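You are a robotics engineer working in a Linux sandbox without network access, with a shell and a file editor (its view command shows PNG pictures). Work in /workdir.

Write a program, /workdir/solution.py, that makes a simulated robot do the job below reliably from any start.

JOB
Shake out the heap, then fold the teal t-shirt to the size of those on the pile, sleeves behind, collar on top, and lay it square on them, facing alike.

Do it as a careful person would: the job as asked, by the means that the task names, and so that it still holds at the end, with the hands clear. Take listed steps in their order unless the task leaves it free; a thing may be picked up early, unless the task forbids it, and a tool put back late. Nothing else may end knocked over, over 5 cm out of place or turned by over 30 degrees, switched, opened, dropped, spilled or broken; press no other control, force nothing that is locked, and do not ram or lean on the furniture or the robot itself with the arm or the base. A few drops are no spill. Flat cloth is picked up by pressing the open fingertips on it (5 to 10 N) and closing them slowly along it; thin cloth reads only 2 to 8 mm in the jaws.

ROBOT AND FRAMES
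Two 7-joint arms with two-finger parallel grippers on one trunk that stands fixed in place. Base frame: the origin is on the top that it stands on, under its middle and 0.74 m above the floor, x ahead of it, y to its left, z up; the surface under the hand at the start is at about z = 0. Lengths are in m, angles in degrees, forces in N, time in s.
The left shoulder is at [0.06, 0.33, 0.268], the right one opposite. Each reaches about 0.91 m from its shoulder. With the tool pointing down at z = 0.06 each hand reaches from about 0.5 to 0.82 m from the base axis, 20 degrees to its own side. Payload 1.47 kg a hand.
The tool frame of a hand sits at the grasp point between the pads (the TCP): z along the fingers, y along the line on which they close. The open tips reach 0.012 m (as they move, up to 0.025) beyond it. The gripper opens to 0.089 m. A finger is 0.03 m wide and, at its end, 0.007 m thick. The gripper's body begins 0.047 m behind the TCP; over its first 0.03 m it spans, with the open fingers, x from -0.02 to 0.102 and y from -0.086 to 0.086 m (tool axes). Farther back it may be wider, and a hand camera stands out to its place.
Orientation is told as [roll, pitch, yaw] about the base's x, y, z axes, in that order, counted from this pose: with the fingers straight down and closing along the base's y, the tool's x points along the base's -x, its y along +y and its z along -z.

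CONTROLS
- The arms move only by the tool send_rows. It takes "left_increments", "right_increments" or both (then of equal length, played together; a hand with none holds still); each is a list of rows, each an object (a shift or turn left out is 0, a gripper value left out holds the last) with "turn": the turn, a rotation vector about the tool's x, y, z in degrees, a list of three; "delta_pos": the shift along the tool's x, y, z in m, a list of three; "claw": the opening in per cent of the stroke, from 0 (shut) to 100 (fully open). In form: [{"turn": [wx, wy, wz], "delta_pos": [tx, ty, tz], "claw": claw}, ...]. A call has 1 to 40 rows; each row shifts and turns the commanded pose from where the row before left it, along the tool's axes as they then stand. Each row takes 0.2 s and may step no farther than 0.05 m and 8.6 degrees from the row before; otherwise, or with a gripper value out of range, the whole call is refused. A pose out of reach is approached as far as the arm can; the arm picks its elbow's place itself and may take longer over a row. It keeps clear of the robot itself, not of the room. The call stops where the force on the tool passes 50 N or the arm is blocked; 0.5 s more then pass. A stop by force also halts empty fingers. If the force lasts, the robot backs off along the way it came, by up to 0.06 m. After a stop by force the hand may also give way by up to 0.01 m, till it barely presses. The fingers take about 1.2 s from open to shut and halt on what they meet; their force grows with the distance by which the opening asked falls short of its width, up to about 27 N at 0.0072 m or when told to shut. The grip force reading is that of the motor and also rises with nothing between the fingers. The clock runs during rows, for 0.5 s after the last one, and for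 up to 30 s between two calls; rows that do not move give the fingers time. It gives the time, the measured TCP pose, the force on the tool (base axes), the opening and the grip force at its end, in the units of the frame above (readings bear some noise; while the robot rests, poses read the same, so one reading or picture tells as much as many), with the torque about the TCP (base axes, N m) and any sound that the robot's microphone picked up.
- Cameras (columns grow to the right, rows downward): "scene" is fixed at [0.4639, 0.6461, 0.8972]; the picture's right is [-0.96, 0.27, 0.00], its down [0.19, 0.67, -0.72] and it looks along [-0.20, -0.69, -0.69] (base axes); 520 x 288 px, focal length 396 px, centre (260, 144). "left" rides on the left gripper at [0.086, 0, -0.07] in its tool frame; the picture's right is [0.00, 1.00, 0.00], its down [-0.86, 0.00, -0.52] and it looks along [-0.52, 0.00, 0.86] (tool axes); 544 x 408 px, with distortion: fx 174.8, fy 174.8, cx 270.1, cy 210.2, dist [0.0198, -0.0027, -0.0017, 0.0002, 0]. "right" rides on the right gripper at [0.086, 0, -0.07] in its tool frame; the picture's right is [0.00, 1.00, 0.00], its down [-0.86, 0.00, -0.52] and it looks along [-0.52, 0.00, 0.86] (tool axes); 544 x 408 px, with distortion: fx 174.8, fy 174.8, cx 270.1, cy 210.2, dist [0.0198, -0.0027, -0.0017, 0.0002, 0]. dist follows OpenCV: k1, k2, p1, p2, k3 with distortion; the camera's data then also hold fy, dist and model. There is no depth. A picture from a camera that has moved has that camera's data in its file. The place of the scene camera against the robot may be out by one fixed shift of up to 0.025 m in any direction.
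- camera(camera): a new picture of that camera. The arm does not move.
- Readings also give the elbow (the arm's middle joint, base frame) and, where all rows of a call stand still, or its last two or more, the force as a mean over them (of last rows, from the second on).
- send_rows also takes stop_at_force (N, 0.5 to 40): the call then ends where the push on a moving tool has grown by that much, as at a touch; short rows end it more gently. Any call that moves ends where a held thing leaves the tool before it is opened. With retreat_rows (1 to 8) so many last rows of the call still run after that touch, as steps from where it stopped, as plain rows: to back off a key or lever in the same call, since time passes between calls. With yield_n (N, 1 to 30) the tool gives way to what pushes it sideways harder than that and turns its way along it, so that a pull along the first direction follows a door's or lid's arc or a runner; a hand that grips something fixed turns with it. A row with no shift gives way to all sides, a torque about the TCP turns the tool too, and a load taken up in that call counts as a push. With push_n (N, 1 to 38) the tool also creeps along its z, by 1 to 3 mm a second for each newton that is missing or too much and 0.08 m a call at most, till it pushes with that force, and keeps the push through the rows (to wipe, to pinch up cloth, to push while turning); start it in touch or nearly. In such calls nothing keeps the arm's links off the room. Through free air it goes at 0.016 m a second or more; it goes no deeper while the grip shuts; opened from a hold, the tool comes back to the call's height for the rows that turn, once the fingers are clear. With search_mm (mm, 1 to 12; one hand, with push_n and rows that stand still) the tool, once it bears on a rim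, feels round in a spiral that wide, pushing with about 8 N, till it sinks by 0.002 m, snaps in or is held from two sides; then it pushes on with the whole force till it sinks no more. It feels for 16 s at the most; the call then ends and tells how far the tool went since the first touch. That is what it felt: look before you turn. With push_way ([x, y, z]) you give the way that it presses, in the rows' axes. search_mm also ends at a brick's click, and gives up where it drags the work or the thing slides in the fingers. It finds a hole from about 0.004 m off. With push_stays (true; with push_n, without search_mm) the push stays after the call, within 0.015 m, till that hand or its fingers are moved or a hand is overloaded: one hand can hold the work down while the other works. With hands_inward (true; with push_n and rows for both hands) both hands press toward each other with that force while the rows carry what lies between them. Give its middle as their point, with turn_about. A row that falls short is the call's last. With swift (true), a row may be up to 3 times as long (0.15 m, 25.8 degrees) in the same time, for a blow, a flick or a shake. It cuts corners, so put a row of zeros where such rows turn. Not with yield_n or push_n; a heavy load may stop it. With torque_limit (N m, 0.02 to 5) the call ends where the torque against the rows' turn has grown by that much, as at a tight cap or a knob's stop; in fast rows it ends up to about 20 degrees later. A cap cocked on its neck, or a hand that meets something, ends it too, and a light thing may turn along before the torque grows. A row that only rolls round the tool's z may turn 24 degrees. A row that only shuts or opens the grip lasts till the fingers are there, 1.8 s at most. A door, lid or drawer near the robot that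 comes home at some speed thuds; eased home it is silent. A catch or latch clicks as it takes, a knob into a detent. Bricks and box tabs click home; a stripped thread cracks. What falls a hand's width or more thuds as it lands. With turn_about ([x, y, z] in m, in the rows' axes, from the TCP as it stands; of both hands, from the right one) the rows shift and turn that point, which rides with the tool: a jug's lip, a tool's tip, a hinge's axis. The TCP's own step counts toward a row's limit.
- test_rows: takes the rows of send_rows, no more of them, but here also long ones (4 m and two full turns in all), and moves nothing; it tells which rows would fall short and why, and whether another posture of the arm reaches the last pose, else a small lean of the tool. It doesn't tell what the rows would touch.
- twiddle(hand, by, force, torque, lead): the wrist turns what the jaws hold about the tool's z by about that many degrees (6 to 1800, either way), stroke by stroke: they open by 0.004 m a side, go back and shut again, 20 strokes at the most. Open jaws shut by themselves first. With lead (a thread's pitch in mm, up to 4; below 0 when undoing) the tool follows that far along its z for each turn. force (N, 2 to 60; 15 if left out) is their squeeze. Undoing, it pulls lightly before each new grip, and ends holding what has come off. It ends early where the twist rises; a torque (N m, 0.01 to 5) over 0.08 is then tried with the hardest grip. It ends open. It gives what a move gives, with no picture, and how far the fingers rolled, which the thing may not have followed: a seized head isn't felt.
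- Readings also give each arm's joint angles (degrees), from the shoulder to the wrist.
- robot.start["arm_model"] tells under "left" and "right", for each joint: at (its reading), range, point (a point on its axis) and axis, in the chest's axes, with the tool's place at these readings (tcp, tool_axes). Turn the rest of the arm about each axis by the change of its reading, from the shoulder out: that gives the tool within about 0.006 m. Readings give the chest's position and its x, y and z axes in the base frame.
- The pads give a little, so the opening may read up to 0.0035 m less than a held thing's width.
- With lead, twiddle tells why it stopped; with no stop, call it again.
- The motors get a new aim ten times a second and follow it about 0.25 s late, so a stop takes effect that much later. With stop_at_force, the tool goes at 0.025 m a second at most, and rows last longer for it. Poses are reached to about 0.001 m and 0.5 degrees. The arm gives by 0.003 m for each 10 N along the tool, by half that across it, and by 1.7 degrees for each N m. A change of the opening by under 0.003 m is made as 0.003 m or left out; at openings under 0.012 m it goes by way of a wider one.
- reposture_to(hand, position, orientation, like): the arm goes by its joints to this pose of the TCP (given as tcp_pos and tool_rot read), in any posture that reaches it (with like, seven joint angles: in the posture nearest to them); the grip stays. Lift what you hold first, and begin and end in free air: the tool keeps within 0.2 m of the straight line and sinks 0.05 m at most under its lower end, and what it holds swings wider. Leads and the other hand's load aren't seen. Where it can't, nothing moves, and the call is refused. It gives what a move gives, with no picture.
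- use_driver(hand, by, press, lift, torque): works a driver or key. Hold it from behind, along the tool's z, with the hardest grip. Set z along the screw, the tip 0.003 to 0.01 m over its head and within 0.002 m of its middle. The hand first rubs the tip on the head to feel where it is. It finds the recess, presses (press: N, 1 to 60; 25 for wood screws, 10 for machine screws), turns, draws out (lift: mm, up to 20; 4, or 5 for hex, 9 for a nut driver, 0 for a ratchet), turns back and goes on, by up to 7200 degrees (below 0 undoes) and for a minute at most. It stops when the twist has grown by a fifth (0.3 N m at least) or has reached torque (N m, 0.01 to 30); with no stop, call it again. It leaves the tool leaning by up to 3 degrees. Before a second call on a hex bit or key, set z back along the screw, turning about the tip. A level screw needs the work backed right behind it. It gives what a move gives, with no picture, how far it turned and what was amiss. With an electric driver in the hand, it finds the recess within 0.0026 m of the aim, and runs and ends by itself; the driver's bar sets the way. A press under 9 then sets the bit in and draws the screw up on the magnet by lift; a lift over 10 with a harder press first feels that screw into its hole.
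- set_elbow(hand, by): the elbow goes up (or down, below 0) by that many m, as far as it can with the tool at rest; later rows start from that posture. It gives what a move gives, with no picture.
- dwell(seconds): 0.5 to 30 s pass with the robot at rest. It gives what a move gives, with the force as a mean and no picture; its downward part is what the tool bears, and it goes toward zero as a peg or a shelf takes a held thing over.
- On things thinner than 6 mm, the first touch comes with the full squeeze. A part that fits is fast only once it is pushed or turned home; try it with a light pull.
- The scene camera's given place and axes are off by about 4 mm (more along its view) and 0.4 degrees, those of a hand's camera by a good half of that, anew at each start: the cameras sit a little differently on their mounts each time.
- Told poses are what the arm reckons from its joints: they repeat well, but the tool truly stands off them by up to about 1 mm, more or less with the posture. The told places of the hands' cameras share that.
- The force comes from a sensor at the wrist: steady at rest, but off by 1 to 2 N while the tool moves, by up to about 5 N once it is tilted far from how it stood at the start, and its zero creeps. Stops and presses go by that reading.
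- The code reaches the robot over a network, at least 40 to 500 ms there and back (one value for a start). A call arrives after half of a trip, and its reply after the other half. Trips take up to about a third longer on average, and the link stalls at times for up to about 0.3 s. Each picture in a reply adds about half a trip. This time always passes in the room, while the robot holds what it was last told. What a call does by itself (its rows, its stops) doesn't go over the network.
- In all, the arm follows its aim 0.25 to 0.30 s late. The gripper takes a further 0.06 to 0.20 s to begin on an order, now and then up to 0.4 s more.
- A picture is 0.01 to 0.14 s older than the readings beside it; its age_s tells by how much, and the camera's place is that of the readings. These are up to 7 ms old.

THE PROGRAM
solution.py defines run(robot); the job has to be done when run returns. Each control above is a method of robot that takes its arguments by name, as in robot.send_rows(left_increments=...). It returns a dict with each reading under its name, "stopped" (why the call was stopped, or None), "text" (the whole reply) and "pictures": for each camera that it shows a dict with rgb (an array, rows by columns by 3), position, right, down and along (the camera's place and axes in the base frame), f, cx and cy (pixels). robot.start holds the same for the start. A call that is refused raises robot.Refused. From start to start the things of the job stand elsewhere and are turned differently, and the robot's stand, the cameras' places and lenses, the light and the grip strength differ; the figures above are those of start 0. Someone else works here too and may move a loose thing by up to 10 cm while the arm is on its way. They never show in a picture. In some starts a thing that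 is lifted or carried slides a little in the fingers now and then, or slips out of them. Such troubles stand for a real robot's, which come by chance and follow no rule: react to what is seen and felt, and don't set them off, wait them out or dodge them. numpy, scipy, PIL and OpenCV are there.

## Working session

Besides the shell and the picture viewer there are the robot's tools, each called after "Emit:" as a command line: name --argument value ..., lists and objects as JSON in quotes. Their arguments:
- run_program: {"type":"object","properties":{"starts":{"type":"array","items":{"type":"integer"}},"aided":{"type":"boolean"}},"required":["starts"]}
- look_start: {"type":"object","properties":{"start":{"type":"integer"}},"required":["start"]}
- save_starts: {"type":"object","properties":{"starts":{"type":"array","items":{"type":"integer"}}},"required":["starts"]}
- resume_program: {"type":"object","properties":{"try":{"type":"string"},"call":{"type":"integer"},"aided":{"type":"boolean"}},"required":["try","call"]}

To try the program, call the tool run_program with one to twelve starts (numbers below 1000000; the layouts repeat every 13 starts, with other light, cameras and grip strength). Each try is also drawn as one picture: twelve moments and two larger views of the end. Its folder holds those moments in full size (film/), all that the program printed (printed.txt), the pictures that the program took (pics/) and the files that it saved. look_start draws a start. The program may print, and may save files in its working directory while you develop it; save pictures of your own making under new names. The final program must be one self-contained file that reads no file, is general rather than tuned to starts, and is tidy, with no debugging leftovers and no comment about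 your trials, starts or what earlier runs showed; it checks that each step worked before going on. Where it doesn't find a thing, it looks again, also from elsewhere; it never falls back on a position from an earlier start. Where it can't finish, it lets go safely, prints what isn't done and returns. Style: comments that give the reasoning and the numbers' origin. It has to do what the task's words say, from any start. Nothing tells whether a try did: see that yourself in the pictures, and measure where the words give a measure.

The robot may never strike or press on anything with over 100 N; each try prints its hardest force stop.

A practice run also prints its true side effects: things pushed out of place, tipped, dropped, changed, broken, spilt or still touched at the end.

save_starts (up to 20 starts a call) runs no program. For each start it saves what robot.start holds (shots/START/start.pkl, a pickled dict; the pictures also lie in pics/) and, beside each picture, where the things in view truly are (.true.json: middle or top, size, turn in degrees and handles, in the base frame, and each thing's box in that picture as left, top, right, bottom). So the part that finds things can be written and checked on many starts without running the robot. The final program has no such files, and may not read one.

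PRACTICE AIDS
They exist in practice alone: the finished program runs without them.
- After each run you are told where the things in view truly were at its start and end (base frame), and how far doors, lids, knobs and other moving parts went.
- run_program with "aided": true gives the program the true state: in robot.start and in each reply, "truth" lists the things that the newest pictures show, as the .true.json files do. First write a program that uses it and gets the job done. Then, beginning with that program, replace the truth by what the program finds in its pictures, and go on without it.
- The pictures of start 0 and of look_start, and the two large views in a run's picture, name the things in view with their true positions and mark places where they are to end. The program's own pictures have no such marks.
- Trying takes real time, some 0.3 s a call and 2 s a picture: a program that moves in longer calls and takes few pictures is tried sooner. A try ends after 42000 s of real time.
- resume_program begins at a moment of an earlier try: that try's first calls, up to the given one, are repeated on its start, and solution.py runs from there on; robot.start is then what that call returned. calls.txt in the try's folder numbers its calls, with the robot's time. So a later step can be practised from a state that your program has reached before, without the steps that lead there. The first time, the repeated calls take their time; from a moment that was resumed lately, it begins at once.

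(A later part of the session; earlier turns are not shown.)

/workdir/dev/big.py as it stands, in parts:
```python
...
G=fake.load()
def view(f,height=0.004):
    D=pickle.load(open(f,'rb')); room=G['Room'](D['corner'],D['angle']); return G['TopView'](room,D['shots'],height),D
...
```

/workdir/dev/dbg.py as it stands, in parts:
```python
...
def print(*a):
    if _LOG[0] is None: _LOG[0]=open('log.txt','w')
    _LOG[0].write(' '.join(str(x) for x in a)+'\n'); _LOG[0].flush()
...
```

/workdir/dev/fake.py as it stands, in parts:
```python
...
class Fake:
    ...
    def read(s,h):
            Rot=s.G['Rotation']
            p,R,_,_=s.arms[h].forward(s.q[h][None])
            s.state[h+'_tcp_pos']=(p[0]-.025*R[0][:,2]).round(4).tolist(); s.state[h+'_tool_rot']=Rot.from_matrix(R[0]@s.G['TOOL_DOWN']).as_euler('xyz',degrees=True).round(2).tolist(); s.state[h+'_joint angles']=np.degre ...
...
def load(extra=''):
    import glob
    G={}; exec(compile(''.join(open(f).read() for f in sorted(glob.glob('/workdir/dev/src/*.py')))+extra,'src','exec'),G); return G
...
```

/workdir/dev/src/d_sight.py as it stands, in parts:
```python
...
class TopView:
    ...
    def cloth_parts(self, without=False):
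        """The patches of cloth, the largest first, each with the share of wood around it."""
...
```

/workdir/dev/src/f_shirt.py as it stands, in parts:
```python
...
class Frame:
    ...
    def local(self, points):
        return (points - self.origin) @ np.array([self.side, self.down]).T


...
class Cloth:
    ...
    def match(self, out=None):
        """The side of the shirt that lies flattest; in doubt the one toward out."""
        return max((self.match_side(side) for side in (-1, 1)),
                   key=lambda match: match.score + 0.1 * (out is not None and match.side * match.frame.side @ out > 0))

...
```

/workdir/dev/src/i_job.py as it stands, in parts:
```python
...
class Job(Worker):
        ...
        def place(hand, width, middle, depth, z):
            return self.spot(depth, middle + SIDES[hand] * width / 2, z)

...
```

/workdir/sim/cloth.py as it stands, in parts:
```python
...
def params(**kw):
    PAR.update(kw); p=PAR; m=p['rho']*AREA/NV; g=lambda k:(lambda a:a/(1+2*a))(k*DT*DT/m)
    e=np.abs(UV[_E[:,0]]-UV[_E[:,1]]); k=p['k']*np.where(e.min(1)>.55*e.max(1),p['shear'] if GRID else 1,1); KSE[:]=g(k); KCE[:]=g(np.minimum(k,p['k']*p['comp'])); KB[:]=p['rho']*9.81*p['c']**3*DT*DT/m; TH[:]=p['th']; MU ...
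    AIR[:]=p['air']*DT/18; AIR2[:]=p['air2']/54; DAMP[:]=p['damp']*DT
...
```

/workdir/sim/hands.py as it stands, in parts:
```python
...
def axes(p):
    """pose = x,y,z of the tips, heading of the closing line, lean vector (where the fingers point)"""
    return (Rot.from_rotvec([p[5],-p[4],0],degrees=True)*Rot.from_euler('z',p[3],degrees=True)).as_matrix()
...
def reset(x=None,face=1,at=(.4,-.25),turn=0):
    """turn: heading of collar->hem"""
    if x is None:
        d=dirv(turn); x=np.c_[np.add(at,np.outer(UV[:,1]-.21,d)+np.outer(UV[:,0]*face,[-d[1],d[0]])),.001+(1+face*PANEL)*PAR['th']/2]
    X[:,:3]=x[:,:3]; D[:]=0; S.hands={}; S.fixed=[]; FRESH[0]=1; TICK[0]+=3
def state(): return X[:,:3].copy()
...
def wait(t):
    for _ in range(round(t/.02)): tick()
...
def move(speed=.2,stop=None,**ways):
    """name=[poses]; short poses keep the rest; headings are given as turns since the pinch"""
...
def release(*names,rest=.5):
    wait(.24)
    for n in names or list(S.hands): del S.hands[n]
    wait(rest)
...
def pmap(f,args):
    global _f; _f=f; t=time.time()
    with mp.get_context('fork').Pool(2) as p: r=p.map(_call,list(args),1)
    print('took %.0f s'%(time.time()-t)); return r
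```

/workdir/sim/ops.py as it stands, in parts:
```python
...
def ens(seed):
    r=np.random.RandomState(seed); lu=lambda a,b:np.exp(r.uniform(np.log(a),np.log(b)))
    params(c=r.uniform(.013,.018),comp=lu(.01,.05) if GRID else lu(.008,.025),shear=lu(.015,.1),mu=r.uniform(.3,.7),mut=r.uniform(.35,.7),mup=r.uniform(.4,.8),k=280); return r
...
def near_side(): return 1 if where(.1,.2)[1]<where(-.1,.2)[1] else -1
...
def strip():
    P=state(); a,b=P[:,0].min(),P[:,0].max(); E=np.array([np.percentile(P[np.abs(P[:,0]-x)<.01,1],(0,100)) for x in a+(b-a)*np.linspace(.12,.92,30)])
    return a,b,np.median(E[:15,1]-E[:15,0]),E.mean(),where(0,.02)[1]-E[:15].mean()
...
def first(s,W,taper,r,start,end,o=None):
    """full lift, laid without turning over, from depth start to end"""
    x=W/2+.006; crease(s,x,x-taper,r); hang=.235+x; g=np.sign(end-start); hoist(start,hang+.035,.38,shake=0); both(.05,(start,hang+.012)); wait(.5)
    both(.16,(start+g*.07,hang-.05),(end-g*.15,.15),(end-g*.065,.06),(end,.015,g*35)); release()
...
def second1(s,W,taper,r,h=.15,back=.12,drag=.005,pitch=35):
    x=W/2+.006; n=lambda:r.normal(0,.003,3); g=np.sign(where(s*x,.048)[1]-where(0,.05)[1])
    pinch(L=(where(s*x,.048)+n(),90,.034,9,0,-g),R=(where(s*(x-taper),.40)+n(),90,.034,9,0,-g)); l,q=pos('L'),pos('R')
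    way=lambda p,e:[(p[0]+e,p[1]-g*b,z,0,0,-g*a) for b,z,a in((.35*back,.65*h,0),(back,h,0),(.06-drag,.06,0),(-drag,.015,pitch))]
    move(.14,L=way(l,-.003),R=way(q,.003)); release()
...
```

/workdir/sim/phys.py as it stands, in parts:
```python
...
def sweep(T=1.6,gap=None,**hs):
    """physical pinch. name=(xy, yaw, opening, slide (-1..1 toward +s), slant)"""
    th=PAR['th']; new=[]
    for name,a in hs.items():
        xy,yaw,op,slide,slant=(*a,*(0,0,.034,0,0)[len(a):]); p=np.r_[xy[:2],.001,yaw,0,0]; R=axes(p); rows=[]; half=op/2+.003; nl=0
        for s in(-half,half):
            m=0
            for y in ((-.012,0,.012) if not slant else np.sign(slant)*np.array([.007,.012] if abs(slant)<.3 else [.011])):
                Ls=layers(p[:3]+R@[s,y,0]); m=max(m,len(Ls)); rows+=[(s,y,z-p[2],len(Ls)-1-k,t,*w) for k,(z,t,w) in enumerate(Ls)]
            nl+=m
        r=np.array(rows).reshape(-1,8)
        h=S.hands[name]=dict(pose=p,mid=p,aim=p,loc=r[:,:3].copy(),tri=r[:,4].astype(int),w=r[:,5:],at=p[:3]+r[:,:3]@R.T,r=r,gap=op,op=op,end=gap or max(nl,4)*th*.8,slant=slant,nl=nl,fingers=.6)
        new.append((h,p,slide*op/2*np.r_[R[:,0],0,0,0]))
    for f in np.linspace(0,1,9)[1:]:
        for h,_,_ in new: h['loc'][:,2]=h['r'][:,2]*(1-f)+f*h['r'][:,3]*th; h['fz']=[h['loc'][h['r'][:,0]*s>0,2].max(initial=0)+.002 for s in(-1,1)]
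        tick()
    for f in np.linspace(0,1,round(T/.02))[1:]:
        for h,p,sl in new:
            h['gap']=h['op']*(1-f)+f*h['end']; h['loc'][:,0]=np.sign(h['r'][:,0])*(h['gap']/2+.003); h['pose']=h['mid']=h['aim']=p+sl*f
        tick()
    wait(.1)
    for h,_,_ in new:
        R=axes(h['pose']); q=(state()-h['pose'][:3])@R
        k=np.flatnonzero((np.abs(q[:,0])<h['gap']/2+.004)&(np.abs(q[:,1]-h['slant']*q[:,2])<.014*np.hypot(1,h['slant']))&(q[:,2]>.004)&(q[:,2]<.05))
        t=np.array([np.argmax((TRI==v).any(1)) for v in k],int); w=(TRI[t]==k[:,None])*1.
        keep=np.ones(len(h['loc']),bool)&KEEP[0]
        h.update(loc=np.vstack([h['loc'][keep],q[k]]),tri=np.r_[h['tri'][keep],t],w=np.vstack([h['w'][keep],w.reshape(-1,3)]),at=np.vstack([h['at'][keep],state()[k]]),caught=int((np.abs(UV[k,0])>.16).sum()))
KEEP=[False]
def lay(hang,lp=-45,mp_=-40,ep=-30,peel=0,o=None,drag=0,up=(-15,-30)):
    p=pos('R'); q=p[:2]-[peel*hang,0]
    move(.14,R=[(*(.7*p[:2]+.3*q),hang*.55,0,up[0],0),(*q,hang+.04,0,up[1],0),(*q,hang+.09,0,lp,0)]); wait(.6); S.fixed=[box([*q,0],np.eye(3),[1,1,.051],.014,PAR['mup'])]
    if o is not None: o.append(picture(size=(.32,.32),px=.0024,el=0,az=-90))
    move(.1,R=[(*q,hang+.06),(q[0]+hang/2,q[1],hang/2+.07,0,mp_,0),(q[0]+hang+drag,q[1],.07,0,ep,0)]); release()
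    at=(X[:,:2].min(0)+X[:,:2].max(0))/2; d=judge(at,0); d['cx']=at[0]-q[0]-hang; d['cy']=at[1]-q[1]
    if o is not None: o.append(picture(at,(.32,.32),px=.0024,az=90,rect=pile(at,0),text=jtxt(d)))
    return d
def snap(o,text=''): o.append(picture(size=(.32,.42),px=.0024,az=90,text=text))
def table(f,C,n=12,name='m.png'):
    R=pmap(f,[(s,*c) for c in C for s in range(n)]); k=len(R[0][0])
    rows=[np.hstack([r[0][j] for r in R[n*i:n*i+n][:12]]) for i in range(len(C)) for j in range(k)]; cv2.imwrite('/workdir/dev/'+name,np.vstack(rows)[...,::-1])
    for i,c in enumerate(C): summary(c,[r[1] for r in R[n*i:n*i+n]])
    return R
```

View /workdir/dev/m.png

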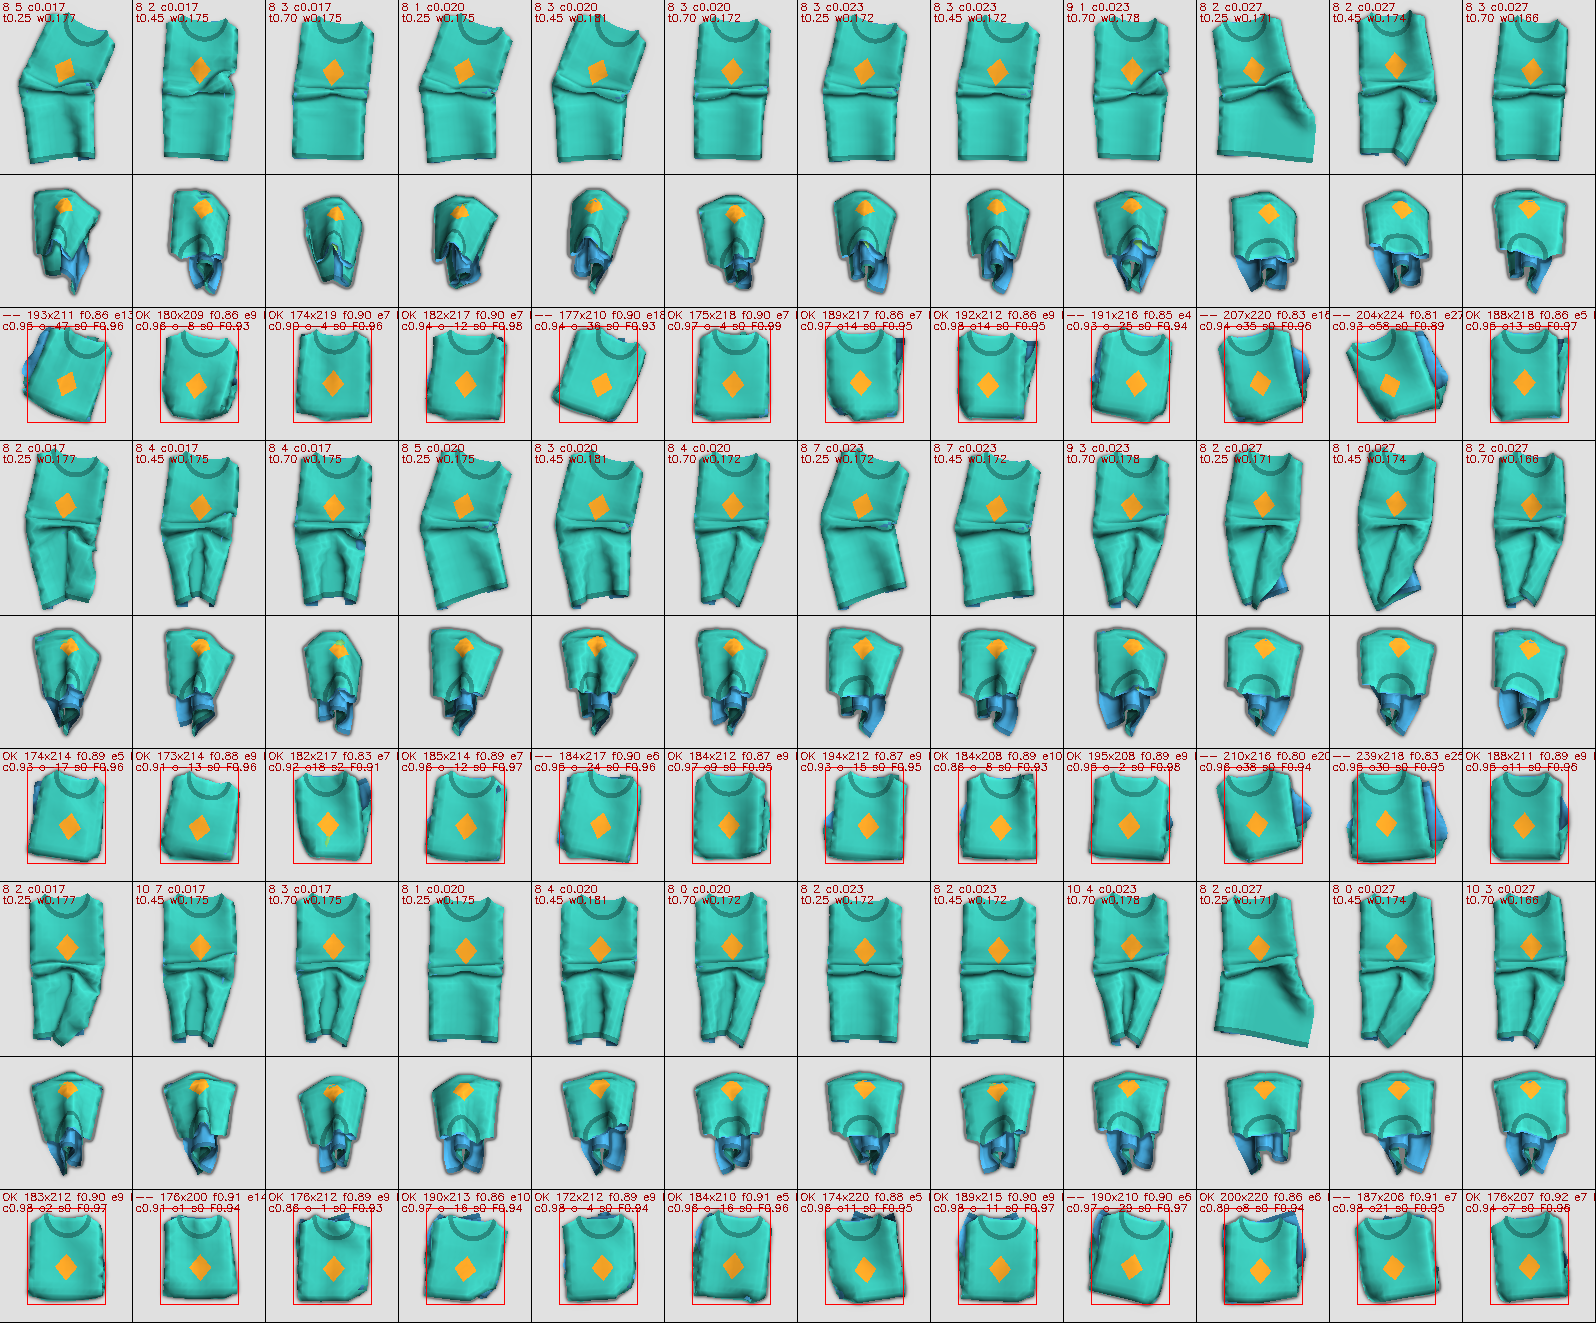

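```bash
cd /workdir/dev; cat > t25.py <<'E'
import glob,sys,re,pickle,numpy as np
from big import view,G
np.set_printoptions(precision=0,suppress=True,linewidth=200)
for run in sorted(glob.glob('/workdir/runs/%s*'%sys.argv[1])):
    L=open(run+'/log.txt').read().split('\n'); S={}
    for l in open(run+'/state.txt'):
        d=eval(l,{'array':np.array,'np':np}); S[d['n']]=d
    n=0; fr=None
    for i,l in enumerate(L):
        s=l.strip()
        if s.startswith('['): n=int(re.match(r'\[(\d+)',s)[1])
        if s.startswith('view'): vf=s.split('-> ')[1]
        if s.startswith('measure'):
            v,D=view(run+'/'+vf+'.pkl',.009); c=G['Cloth'](v,[m for m,w in v.cloth_parts() if w<.2][0]); t=D['truth']; P=np.array(t['own_corners']+[t['neck']])
            fr=G['Strip'](c,G['unit'](P[:2,:2].mean(0)-P[4,:2])).frame
            print(run[14:],'strip   ',*[np.r_[fr.local(p[:2]),p[2]]*1000 for p in P])
        if s.startswith(('hump','gathered','lifted')):
            d=S[n]; t=[t for t in d.get('truth',[]) if t['name']=='teal t-shirt']; h='right' if 'right_increments' in d['kw'] else 'left'
            z=(G['Rotation'].from_euler('xyz',d[h+'_tool_rot'],degrees=True).as_matrix()@G['TOOL_DOWN'])[:,2]; tip=d[h+'_tcp_pos']+.025*z
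            if t: t=t[0]; P=np.array(t['own_corners']+[t['neck'],tip]); print(' '*11,s[:8].ljust(8),*[np.r_[fr.local(p[:2]),p[2]]*1000 for p in P],'gap %.1f'%(d[h+'_finger_gap']*1e3))
            else: print(' '*11,s[:8].ljust(8),'tip',np.r_[fr.local(tip[:2]),tip[2]]*1000,'gap %.1f'%(d[h+'_finger_gap']*1e3))
        if s.startswith('hang '):
            t=pickle.load(open(run+'/'+s.split('-> ')[1]+'.pkl','rb'))['truth']; P=np.array(t['own_corners']+[t['neck']]); print(' '*11,'hang    ',*[np.r_[fr.local(p[:2]),p[2]]*1000 for p in P])
        if s.startswith('over pile') and '| h' in s:
            P=np.array([[*v.room.place(float(a),float(b)),float(c)] for a,b,c in re.findall(r'\((\S+) (\S+) (\S+)\)',s)]); print(' '*11,'(lifted)',*[np.r_[fr.local(p[:2]),p[2]]*1000 for p in P])
E
python3 t25.py 014 | tr -d '.'
```

```text
014_start26 strip    [ 22 431   6] [ -6 406  11] [ 2 81 12] [-35  82   1] [6 5 2]
            hump  |  [ 21 427   7] [ -5 391   8] [ 1 88 12] [-36  92   1] [ 0 14  2] [  1 227  23] gap 880
            gathered [ 16 436   7] [ -6 386   7] [ -7 154  13] [-42 161   1] [-13  83   6] [  3 266   8] gap 76
            hang     [ 16 436   7] [ -6 386   7] [ -7 154  13] [-42 161   1] [-13  83   6]
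            lifted   [ 59 302   7] [ -6 291  69] [ 13 256  71] [  3 274  59] [ -8 233  15] [  3 269 199] gap 72
            (lifted) [  6 763  51] [ -8 818  99] [-37 804 102] [-22 809  84] [-54 827  47]
014_start28 strip    [ 60 419   2] [-71 417   6] [ 18 100   5] [-47 108   1] [-2 12 11]
            hump  |  [ 52 410   2] [-58 399  14] [ 17 111   5] [-48 122   1] [-11  26  10] [  6 227  24] gap 796
            gathered [ 47 419   2] [-52 397  15] [  8 178   5] [-53 200   1] [-34 100  16] [  7 263  10] gap 73
            hang     [ 47 419   2] [-52 397  15] [  8 178   5] [-53 200   1] [-34 100  16]
            lifted   [  3 296   9] [-34 318  51] [  6 238  74] [ -7 257  49] [-40 239  30] [  7 264 196] gap 68
            (lifted) [-67 745  51] [-28 777  69] [-97 745 105] [-89 746  62] [-107  789   63]
014_start29 strip    [ 15 432   2] [ -2 425   2] [ 60 103   1] [ 9 92  5] [-2 10  2]
            hump  |  [  7 413   2] [ -4 400   2] [ 54 118   1] [  2 113   5] [-17  32   2] [  3 229  23] gap 801
            gathered [  5 417   2] [ -6 401   2] [ 49 176   1] [ -3 176   5] [-34  99  10] [  3 265   9] gap 92
            hang     [  5 417   2] [ -6 401   2] [ 49 176   1] [ -3 176   5] [-34  99  10]
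            lifted   [  6 272  36] [ -7 293  47] [ 54 260  88] [ -8 262 103] [-10 215  35] [  3 266 197] gap 92
            (lifted) [204 749  59] [222 762  70] [183 696 116] [199 762 127] [151 763  62]
014_start30 strip    [ 50 429   2] [-19 417   2] [38 95  1] [-33  81   6] [1 1 2]
            hump  |  [ 47 420   2] [-17 398   2] [ 37 111   1] [-37 104   6] [-10  23   2] [  3 228  22] gap 803
            gathered [ 48 422   2] [-17 396   2] [ 34 177   1] [-39 177   6] [-18  94   2] [  2 262   7] gap 81
            hang     [ 48 422   2] [-17 396   2] [ 34 177   1] [-39 177   6] [-18  94   2]
            lifted   [ 18 305   2] [ -3 252  47] [ 29 252  81] [-48 241 104] [-34 208  37] [  1 263 196] gap 78
            (lifted) [161 740  53] [135 730  66] [145 700  97] [112 769 127] [ 85 742  62]
014_start31 strip    [ 33 427   6] [-37 417   2] [43 93  1] [-24 100   5] [-1 -0  2]
            gathered [ 35 383   5] [-26 398   2] [ 39 125   1] [-28 119   5] [15 27  2] [-12 214  12] gap 82
            hang     [ 35 383   5] [-26 398   2] [ 39 125   1] [-28 119   5] [15 27  2]
            lifted   [ 31 218  25] [  6 294   2] [-26 223   1] [-27 205  75] [ 29 184   8] [-11 215 204] gap 71
            (lifted) [ 78 567  54] [109 536  51] [ 65 623  21] [ 78 618 106] [ 38 562  44]
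014_start32 strip    [ 28 422   2] [-44 421  11] [14 89  5] [-11 109   1] [-2  1  2]
            hump  |  [ 25 405   2] [-34 404  15] [14 95  5] [-12 116   1] [-10  14   2] [  9 226  26] gap 877
            gathered [ 24 412   2] [-29 407  17] [ 16 171   6] [ -7 196   1] [-19  95  12] [ 15 267  11] gap 47
            hang     [ 24 412   2] [-29 407  17] [ 16 171   6] [ -7 196   1] [-19  95  12]
            lifted   [ 17 289  34] [-30 307  40] [ 47 252  82] [ 29 274  62] [ 21 213  32] [ 16 268 200] gap 47
            (lifted) [-129  778   63] [-114  805   60] [-158  742  107] [-140  763   88] [-198  764   60]
014_start33 strip    [ 29 432   2] [  3 406   4] [14 94  8] [-19 106   6] [5 2 2]
            hump  |  [ 30 428   2] [ -4 393   2] [  9 105   8] [-22 119   6] [-5 16  2] [  3 226  24] gap 875
            gathered [ 24 439   2] [ -8 400   2] [ -4 179   8] [-32 198   7] [-42  97   3] [  1 270   9] gap 81
            hang     [ 24 439   2] [ -8 400   2] [ -4 179   8] [-32 198   7] [-42  97   2]
            lifted   [-31 331   7] [ 20 284  62] [ 40 253  78] [112 276  11] [-16 250   9] [  1 270 200] gap 76
            (lifted) [-74 497  49] [-90 544  82] [-106  524   98] [-46 470  26] [-131  567   33]
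014_start34 strip    [ 59 425  14] [-29 399   3] [13 89  5] [-55  84   1] [-5  7  2]
            hump  |  [ 56 416  15] [-29 387   5] [ 13 102   5] [-56  98   1] [-9 23  2] [  8 229  28] gap 883
            gathered [ 52 428  15] [-19 387  10] [ 10 173   5] [-58 179   1] [-28 102   9] [ 13 268  13] gap 80
            hang     [ 52 428  15] [-19 387  10] [ 10 173   5] [-58 179   1] [-28 102   9]
            lifted   [  3 279   3] [-27 261  43] [-15 244  78] [ 19 302   6] [-77 231  52] [ 14 270 202] gap 72
            (lifted) [-200  599   48] [-188  659   61] [-205  657   99] [-137  560   51] [-211  716   72]
014_start35 strip    [ 13 441   5] [-14 422   2] [30 86  5] [-35 114   3] [ 4 11  2]
            hump  |  [ 12 426   5] [-15 403   2] [28 99  5] [-35 132   3] [-6 28  2] [  9 229  27] gap 800
            gathered [ 13 432   6] [-14 402   2] [ 25 166   5] [-32 203   3] [-17  98   2] [ 14 265  12] gap 77
            hang     [ 13 432   6] [-14 402   2] [ 25 166   5] [-32 203   3] [-17  98   2]
            lifted   [ 10 338   2] [ -5 260  45] [ 34 247  73] [ 31 276   8] [-43 231  33] [ 15 266 199] gap 71
            (lifted) [-116  588   52] [-203  613   73] [-189  581   99] [-99 514  23] [-234  646   64]
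014_start36 strip    [ 16 420   2] [-13 414   2] [14 92 15] [-46  81   1] [ 3 -4  2]
            hump  |  [ 14 409   2] [-13 404   2] [ 14 107  16] [-45  95   1] [ 2 10  2] [  2 228  23] gap 876
            gathered [ 16 411   2] [ -8 407   2] [ 16 184  15] [-43 173   1] [ 2 87  8] [  8 275   8] gap 96
            lifted   [  8 312  57] [ -3 310  58] [ 12 264  95] [ -8 286  62] [ 21 217  16] [  6 274 200] gap 96
            (lifted) [ -16 -272   80] [ -19 -277   82] [  23 -275  124] [   6 -290   88] [  74 -275   49]
014_start37 strip    [ 58 428   2] [-47 410   6] [46 81  1] [ -2 106   5] [21  9  2]
            gathered [ 46 405   2] [-36 382   5] [ 40 112   1] [ -4 143   5] [ 3 47  7] [  0 216   5] gap 67
            hang     [ 46 405   2] [-36 382   5] [ 40 112   1] [ -4 143   5] [ 3 47  7]
014_start37 strip    [ 38 423   2] [-63 404   4] [15 74  5] [-44  99   1] [21  7  2]
            gathered [ 27 406   2] [-66 358   4] [  4 103   5] [-49 140   1] [-11  40   8] [  3 216  12] gap 84
            lifted   [ 36 210   7] [-41 201  46] [ 35 187  76] [  6 185  58] [ 17 150  35] [  3 216 208] gap 79
```

```bash
cd /workdir/sim; python3 - <<'E'
s=open('phys.py').read()
a=s.index("    for h,_,_ in new:\n        R=axes(h['pose']); q="); b=s.index("KEEP=[False]")
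s=s[:a]+"""    for h,_,_ in new: grab(h)
BW=np.array([[4,1,1],[1,4,1],[1,1,4]])/6.
def grab(h):
    R=axes(h['pose']); P=np.einsum('kj,tji->tki',BW,state()[TRI]).reshape(-1,3); q=(P-h['pose'][:3])@R
    k=np.flatnonzero((np.abs(q[:,0])<h['gap']/2+.005)&(np.abs(q[:,1]-h['slant']*q[:,2])<.014*np.hypot(1,h['slant']))&(q[:,2]>.006)&(q[:,2]<.05))
    h.update(loc=q[k],tri=k//3,w=BW[k%3],at=P[k]); u=UV[TRI[k//3]].mean(1)[:,0]; h['caught']='%d/%d'%((u>.1).sum(),(u<-.1).sum())
def ens2(seed):
    r=ens(seed); params(c=r.uniform(.0155,.0195),mut=r.uniform(.3,.6)); return r
"""+s[b:]
open('phys.py','w').write(s)
E
cat > d3.py <<'E'
from phys import *
import os
def mk(seed):
    r=ens2(seed); reset(face=1,at=(.42,-.26)); wait(.1); s=near_side(); W=.155+r.uniform(-.006,.006)
    first(s,W,.006,r,.04,.04+.315); second1(-s,W,.006,r,h=.145,back=.115); return state()
if not os.path.exists('strips4.pkl'): pickle.dump(pmap(mk,range(24)),open('strips4.pkl','wb'))
ST=pickle.load(open('strips4.pkl','rb'))
def run(seed,first,op,slide,slant,fold,kw={}):
    r=ens2(seed); reset(ST[seed]); wait(.1); o=[]
    a,b,w,y,_=strip(); y+=r.normal(0,.003)-slant*.012
    if first:
        sweep(R=((a+fold,y),0,first,0,slant),T=.8); p=pos('R'); move(R=[(*p[:2],.02)]); release()
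    sweep(R=((a+fold,y),0,op,slide,slant)); h=S.hands['R']; snap(o,'%d %s w%.3f'%(h['nl'],h['caught'],w))
    d=lay(pos('R')[0]-X[:,0].min(),o=o,**kw); return o[::2],d
if __name__=='__main__': table(run,[(.04,.088,1,.2,.226),(.04,.088,1,.72,.226),(.04,.088,1,0,.21),(.04,.088,-1,0,.21),(0,.088,0,0,.21)])
E
python3 d3.py
```

```text
took 47 s
took 108 s
(0.04, 0.088, 1, 0.2, 0.226) ok 3/12 w 211±20 l 221±10 fill 80±5 edge 14±8 top 100±11 col 81±25 off -33±17 slv 8±20 face 86±15 cx -78±5 cy 6±13
(0.04, 0.088, 1, 0.72, 0.226) ok 3/12 w 219±26 l 220±10 fill 80±6 edge 20±9 top 96±10 col 86±14 off -26±26 slv 4±5 face 89±8 cx -75±6 cy 8±12
(0.04, 0.088, 1, 0, 0.21) ok 9/12 w 176±11 l 209±5 fill 90±3 edge 9±3 top 94±6 col 87±22 off -4±17 slv 0±1 face 92±7 cx -60±5 cy -2±5
(0.04, 0.088, -1, 0, 0.21) ok 4/12 w 184±18 l 211±9 fill 86±6 edge 13±7 top 97±10 col 79±27 off 88±275 slv 3±9 face 87±17 cx -59±9 cy 0±8
(0, 0.088, 0, 0, 0.21) ok 9/12 w 186±24 l 210±3 fill 86±7 edge 13±8 top 96±9 col 93±4 off 1±3 slv 0±1 face 94±3 cx -65±5 cy -4±5
```

View /workdir/dev/m.png

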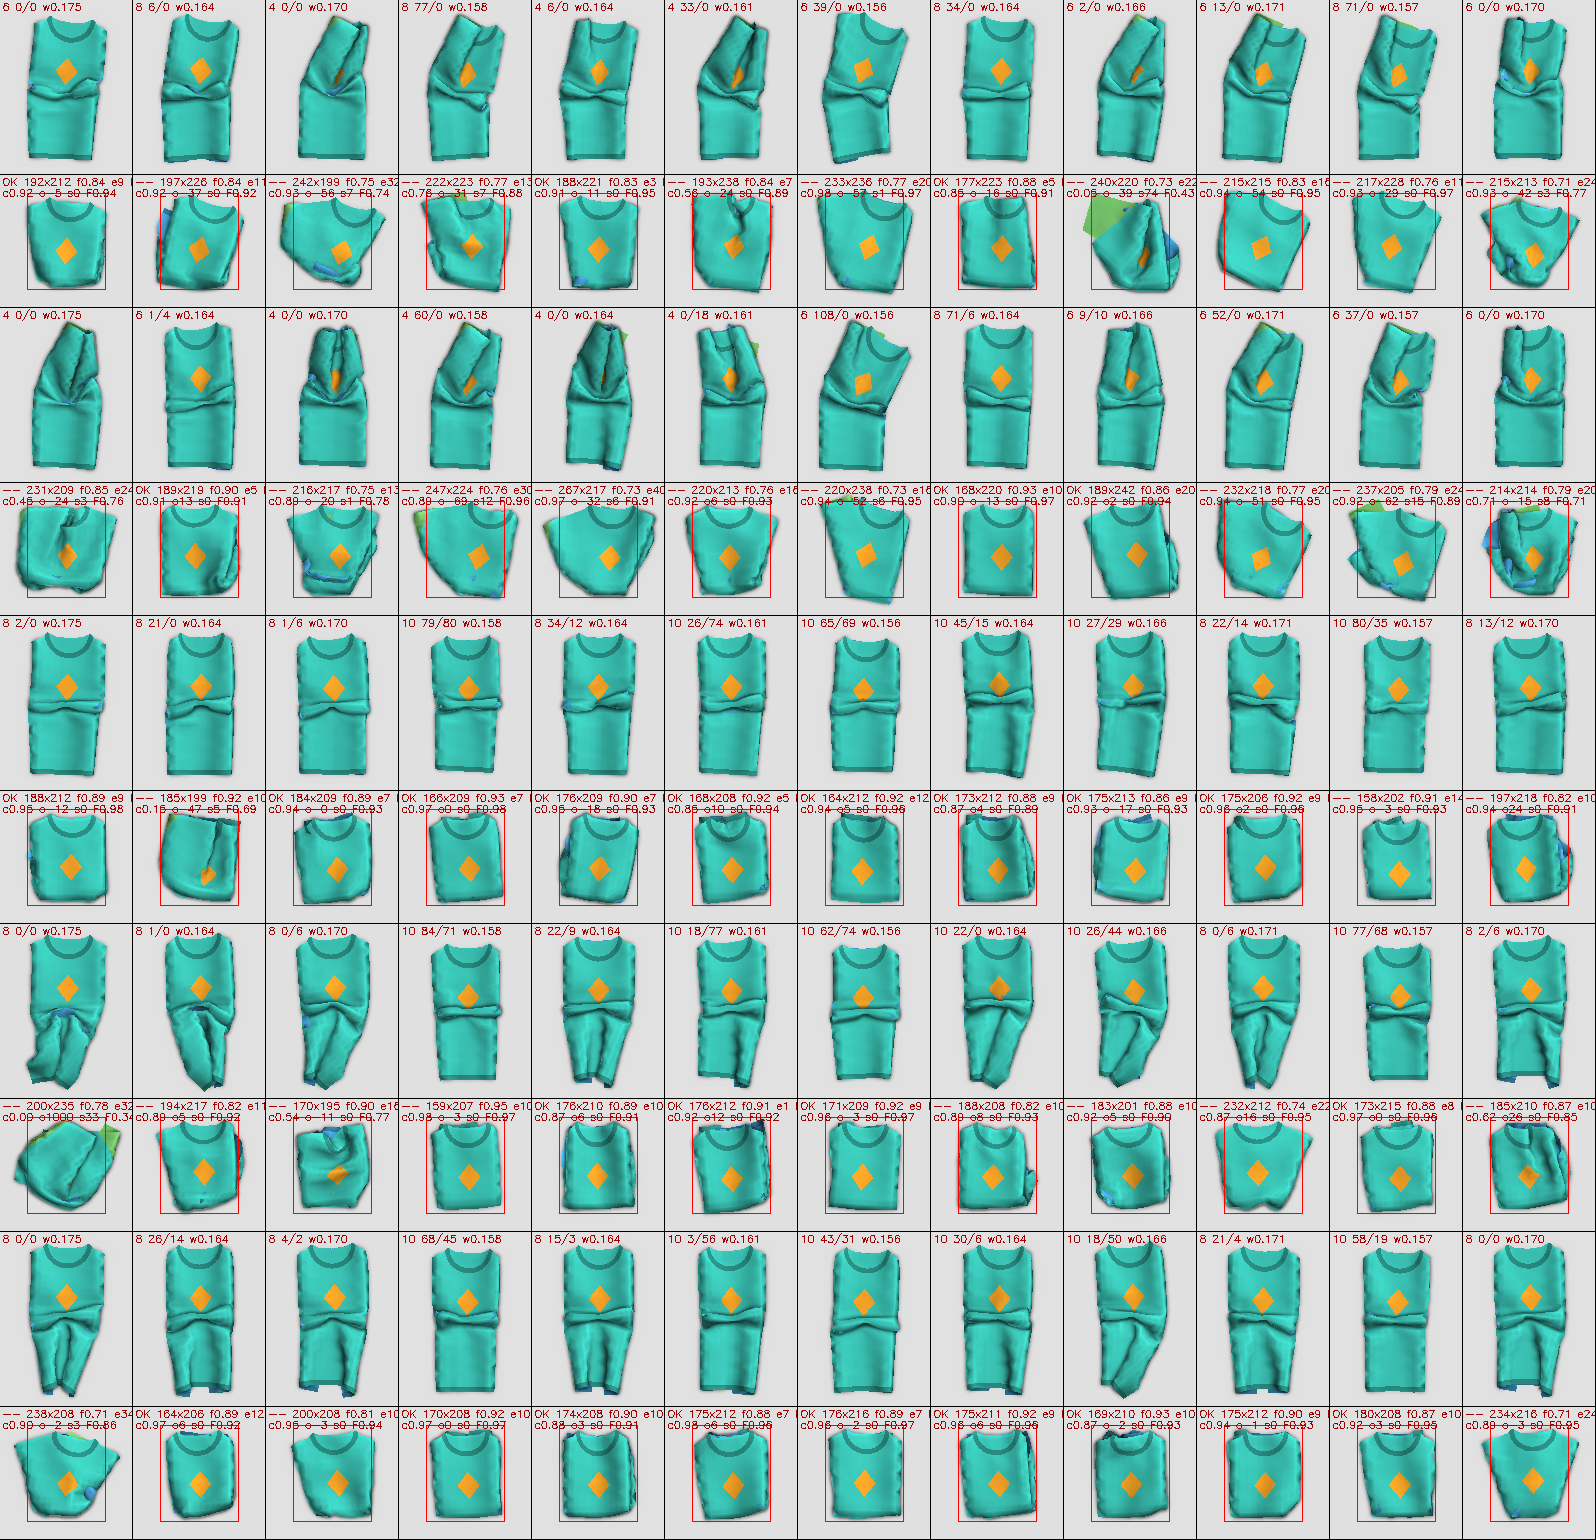

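```bash
cd /workdir/sim; cat > d4.py <<'E'
from phys import *
import os,sys
def mk(seed):
    r=ens2(seed); reset(face=1,at=(.42,-.26)); wait(.1); s=near_side(); W=.168+r.uniform(-.006,.006)
    first(s,W,.021,r,.04,.04+.32); second1(-s,W,.021,r,h=.14,back=.11); return state()
if not os.path.exists('strips5.pkl'): pickle.dump(pmap(mk,range(24)),open('strips5.pkl','wb'))
ST=pickle.load(open('strips5.pkl','rb'))
def wid(y):
    P=state(); return np.ptp(P[np.abs(P[:,0]-P[:,0].min()-y)<.012,1])*1e3
def run(seed,first,op,slide,slant,fold,kw={}):
    r=ens2(seed); reset(ST[seed]); wait(.1); o=[]; txt='%d %d %d'%(wid(.05),wid(.21),wid(.4))
    a,b,w,y,_=strip(); y+=r.normal(0,.003)-slant*.012
    if first:
        sweep(R=((a+fold,y),0,first,0,slant),T=.8); p=pos('R'); move(R=[(*p[:2],.02)]); release()
    sweep(R=((a+fold,y),0,op,slide,slant)); h=S.hands['R']; snap(o,'%d %s\n%s'%(h['nl'],h['caught'],txt))
    d=lay(pos('R')[0]-X[:,0].min(),o=o,**kw); return o[::2],d
if __name__=='__main__': table(run,[(.04,.088,1,0,.216),(0,.088,0,0,.216),(0,.088,1,0,.216),(0,.088,0,0,.216,dict(lp=-25,mp_=-10,ep=5,up=(0,-15))),(0,.088,0,0,.216,dict(lp=0,mp_=10,ep=20,up=(0,0)))],24)
E
python3 d4.py
```

```text
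took 45 s
took 188 s
(0.04, 0.088, 1, 0, 0.216) ok 11/24 w 195±27 l 212±6 fill 85±7 edge 12±8 top 93±10 col 91±7 off -3±20 slv 4±16 face 94±5 cx -62±10 cy -6±11
(0, 0.088, 0, 0, 0.216) ok 10/24 w 204±31 l 214±5 fill 83±6 edge 15±13 top 96±7 col 81±27 off -7±21 slv 5±11 face 89±14 cx -70±7 cy 1±11
(0, 0.088, 1, 0, 0.216) ok 10/24 w 206±29 l 212±5 fill 82±6 edge 14±11 top 98±10 col 90±12 off -4±20 slv 1±4 face 93±4 cx -69±7 cy -7±13
(0, 0.088, 0, 0, 0.216, {'lp': -25, 'mp_': -10, 'ep': 5, 'up': (0, -15)}) ok 10/24 w 208±32 l 217±8 fill 83±6 edge 15±12 top 100±13 col 86±21 off -10±19 slv 2±6 face 91±10 cx -70±7 cy -3±15
(0, 0.088, 0, 0, 0.216, {'lp': 0, 'mp_': 10, 'ep': 20, 'up': (0, 0)}) ok 6/24 w 213±36 l 223±9 fill 84±5 edge 18±14 top 101±12 col 87±12 off -9±25 slv 3±6 face 90±6 cx -70±9 cy -1±10
```

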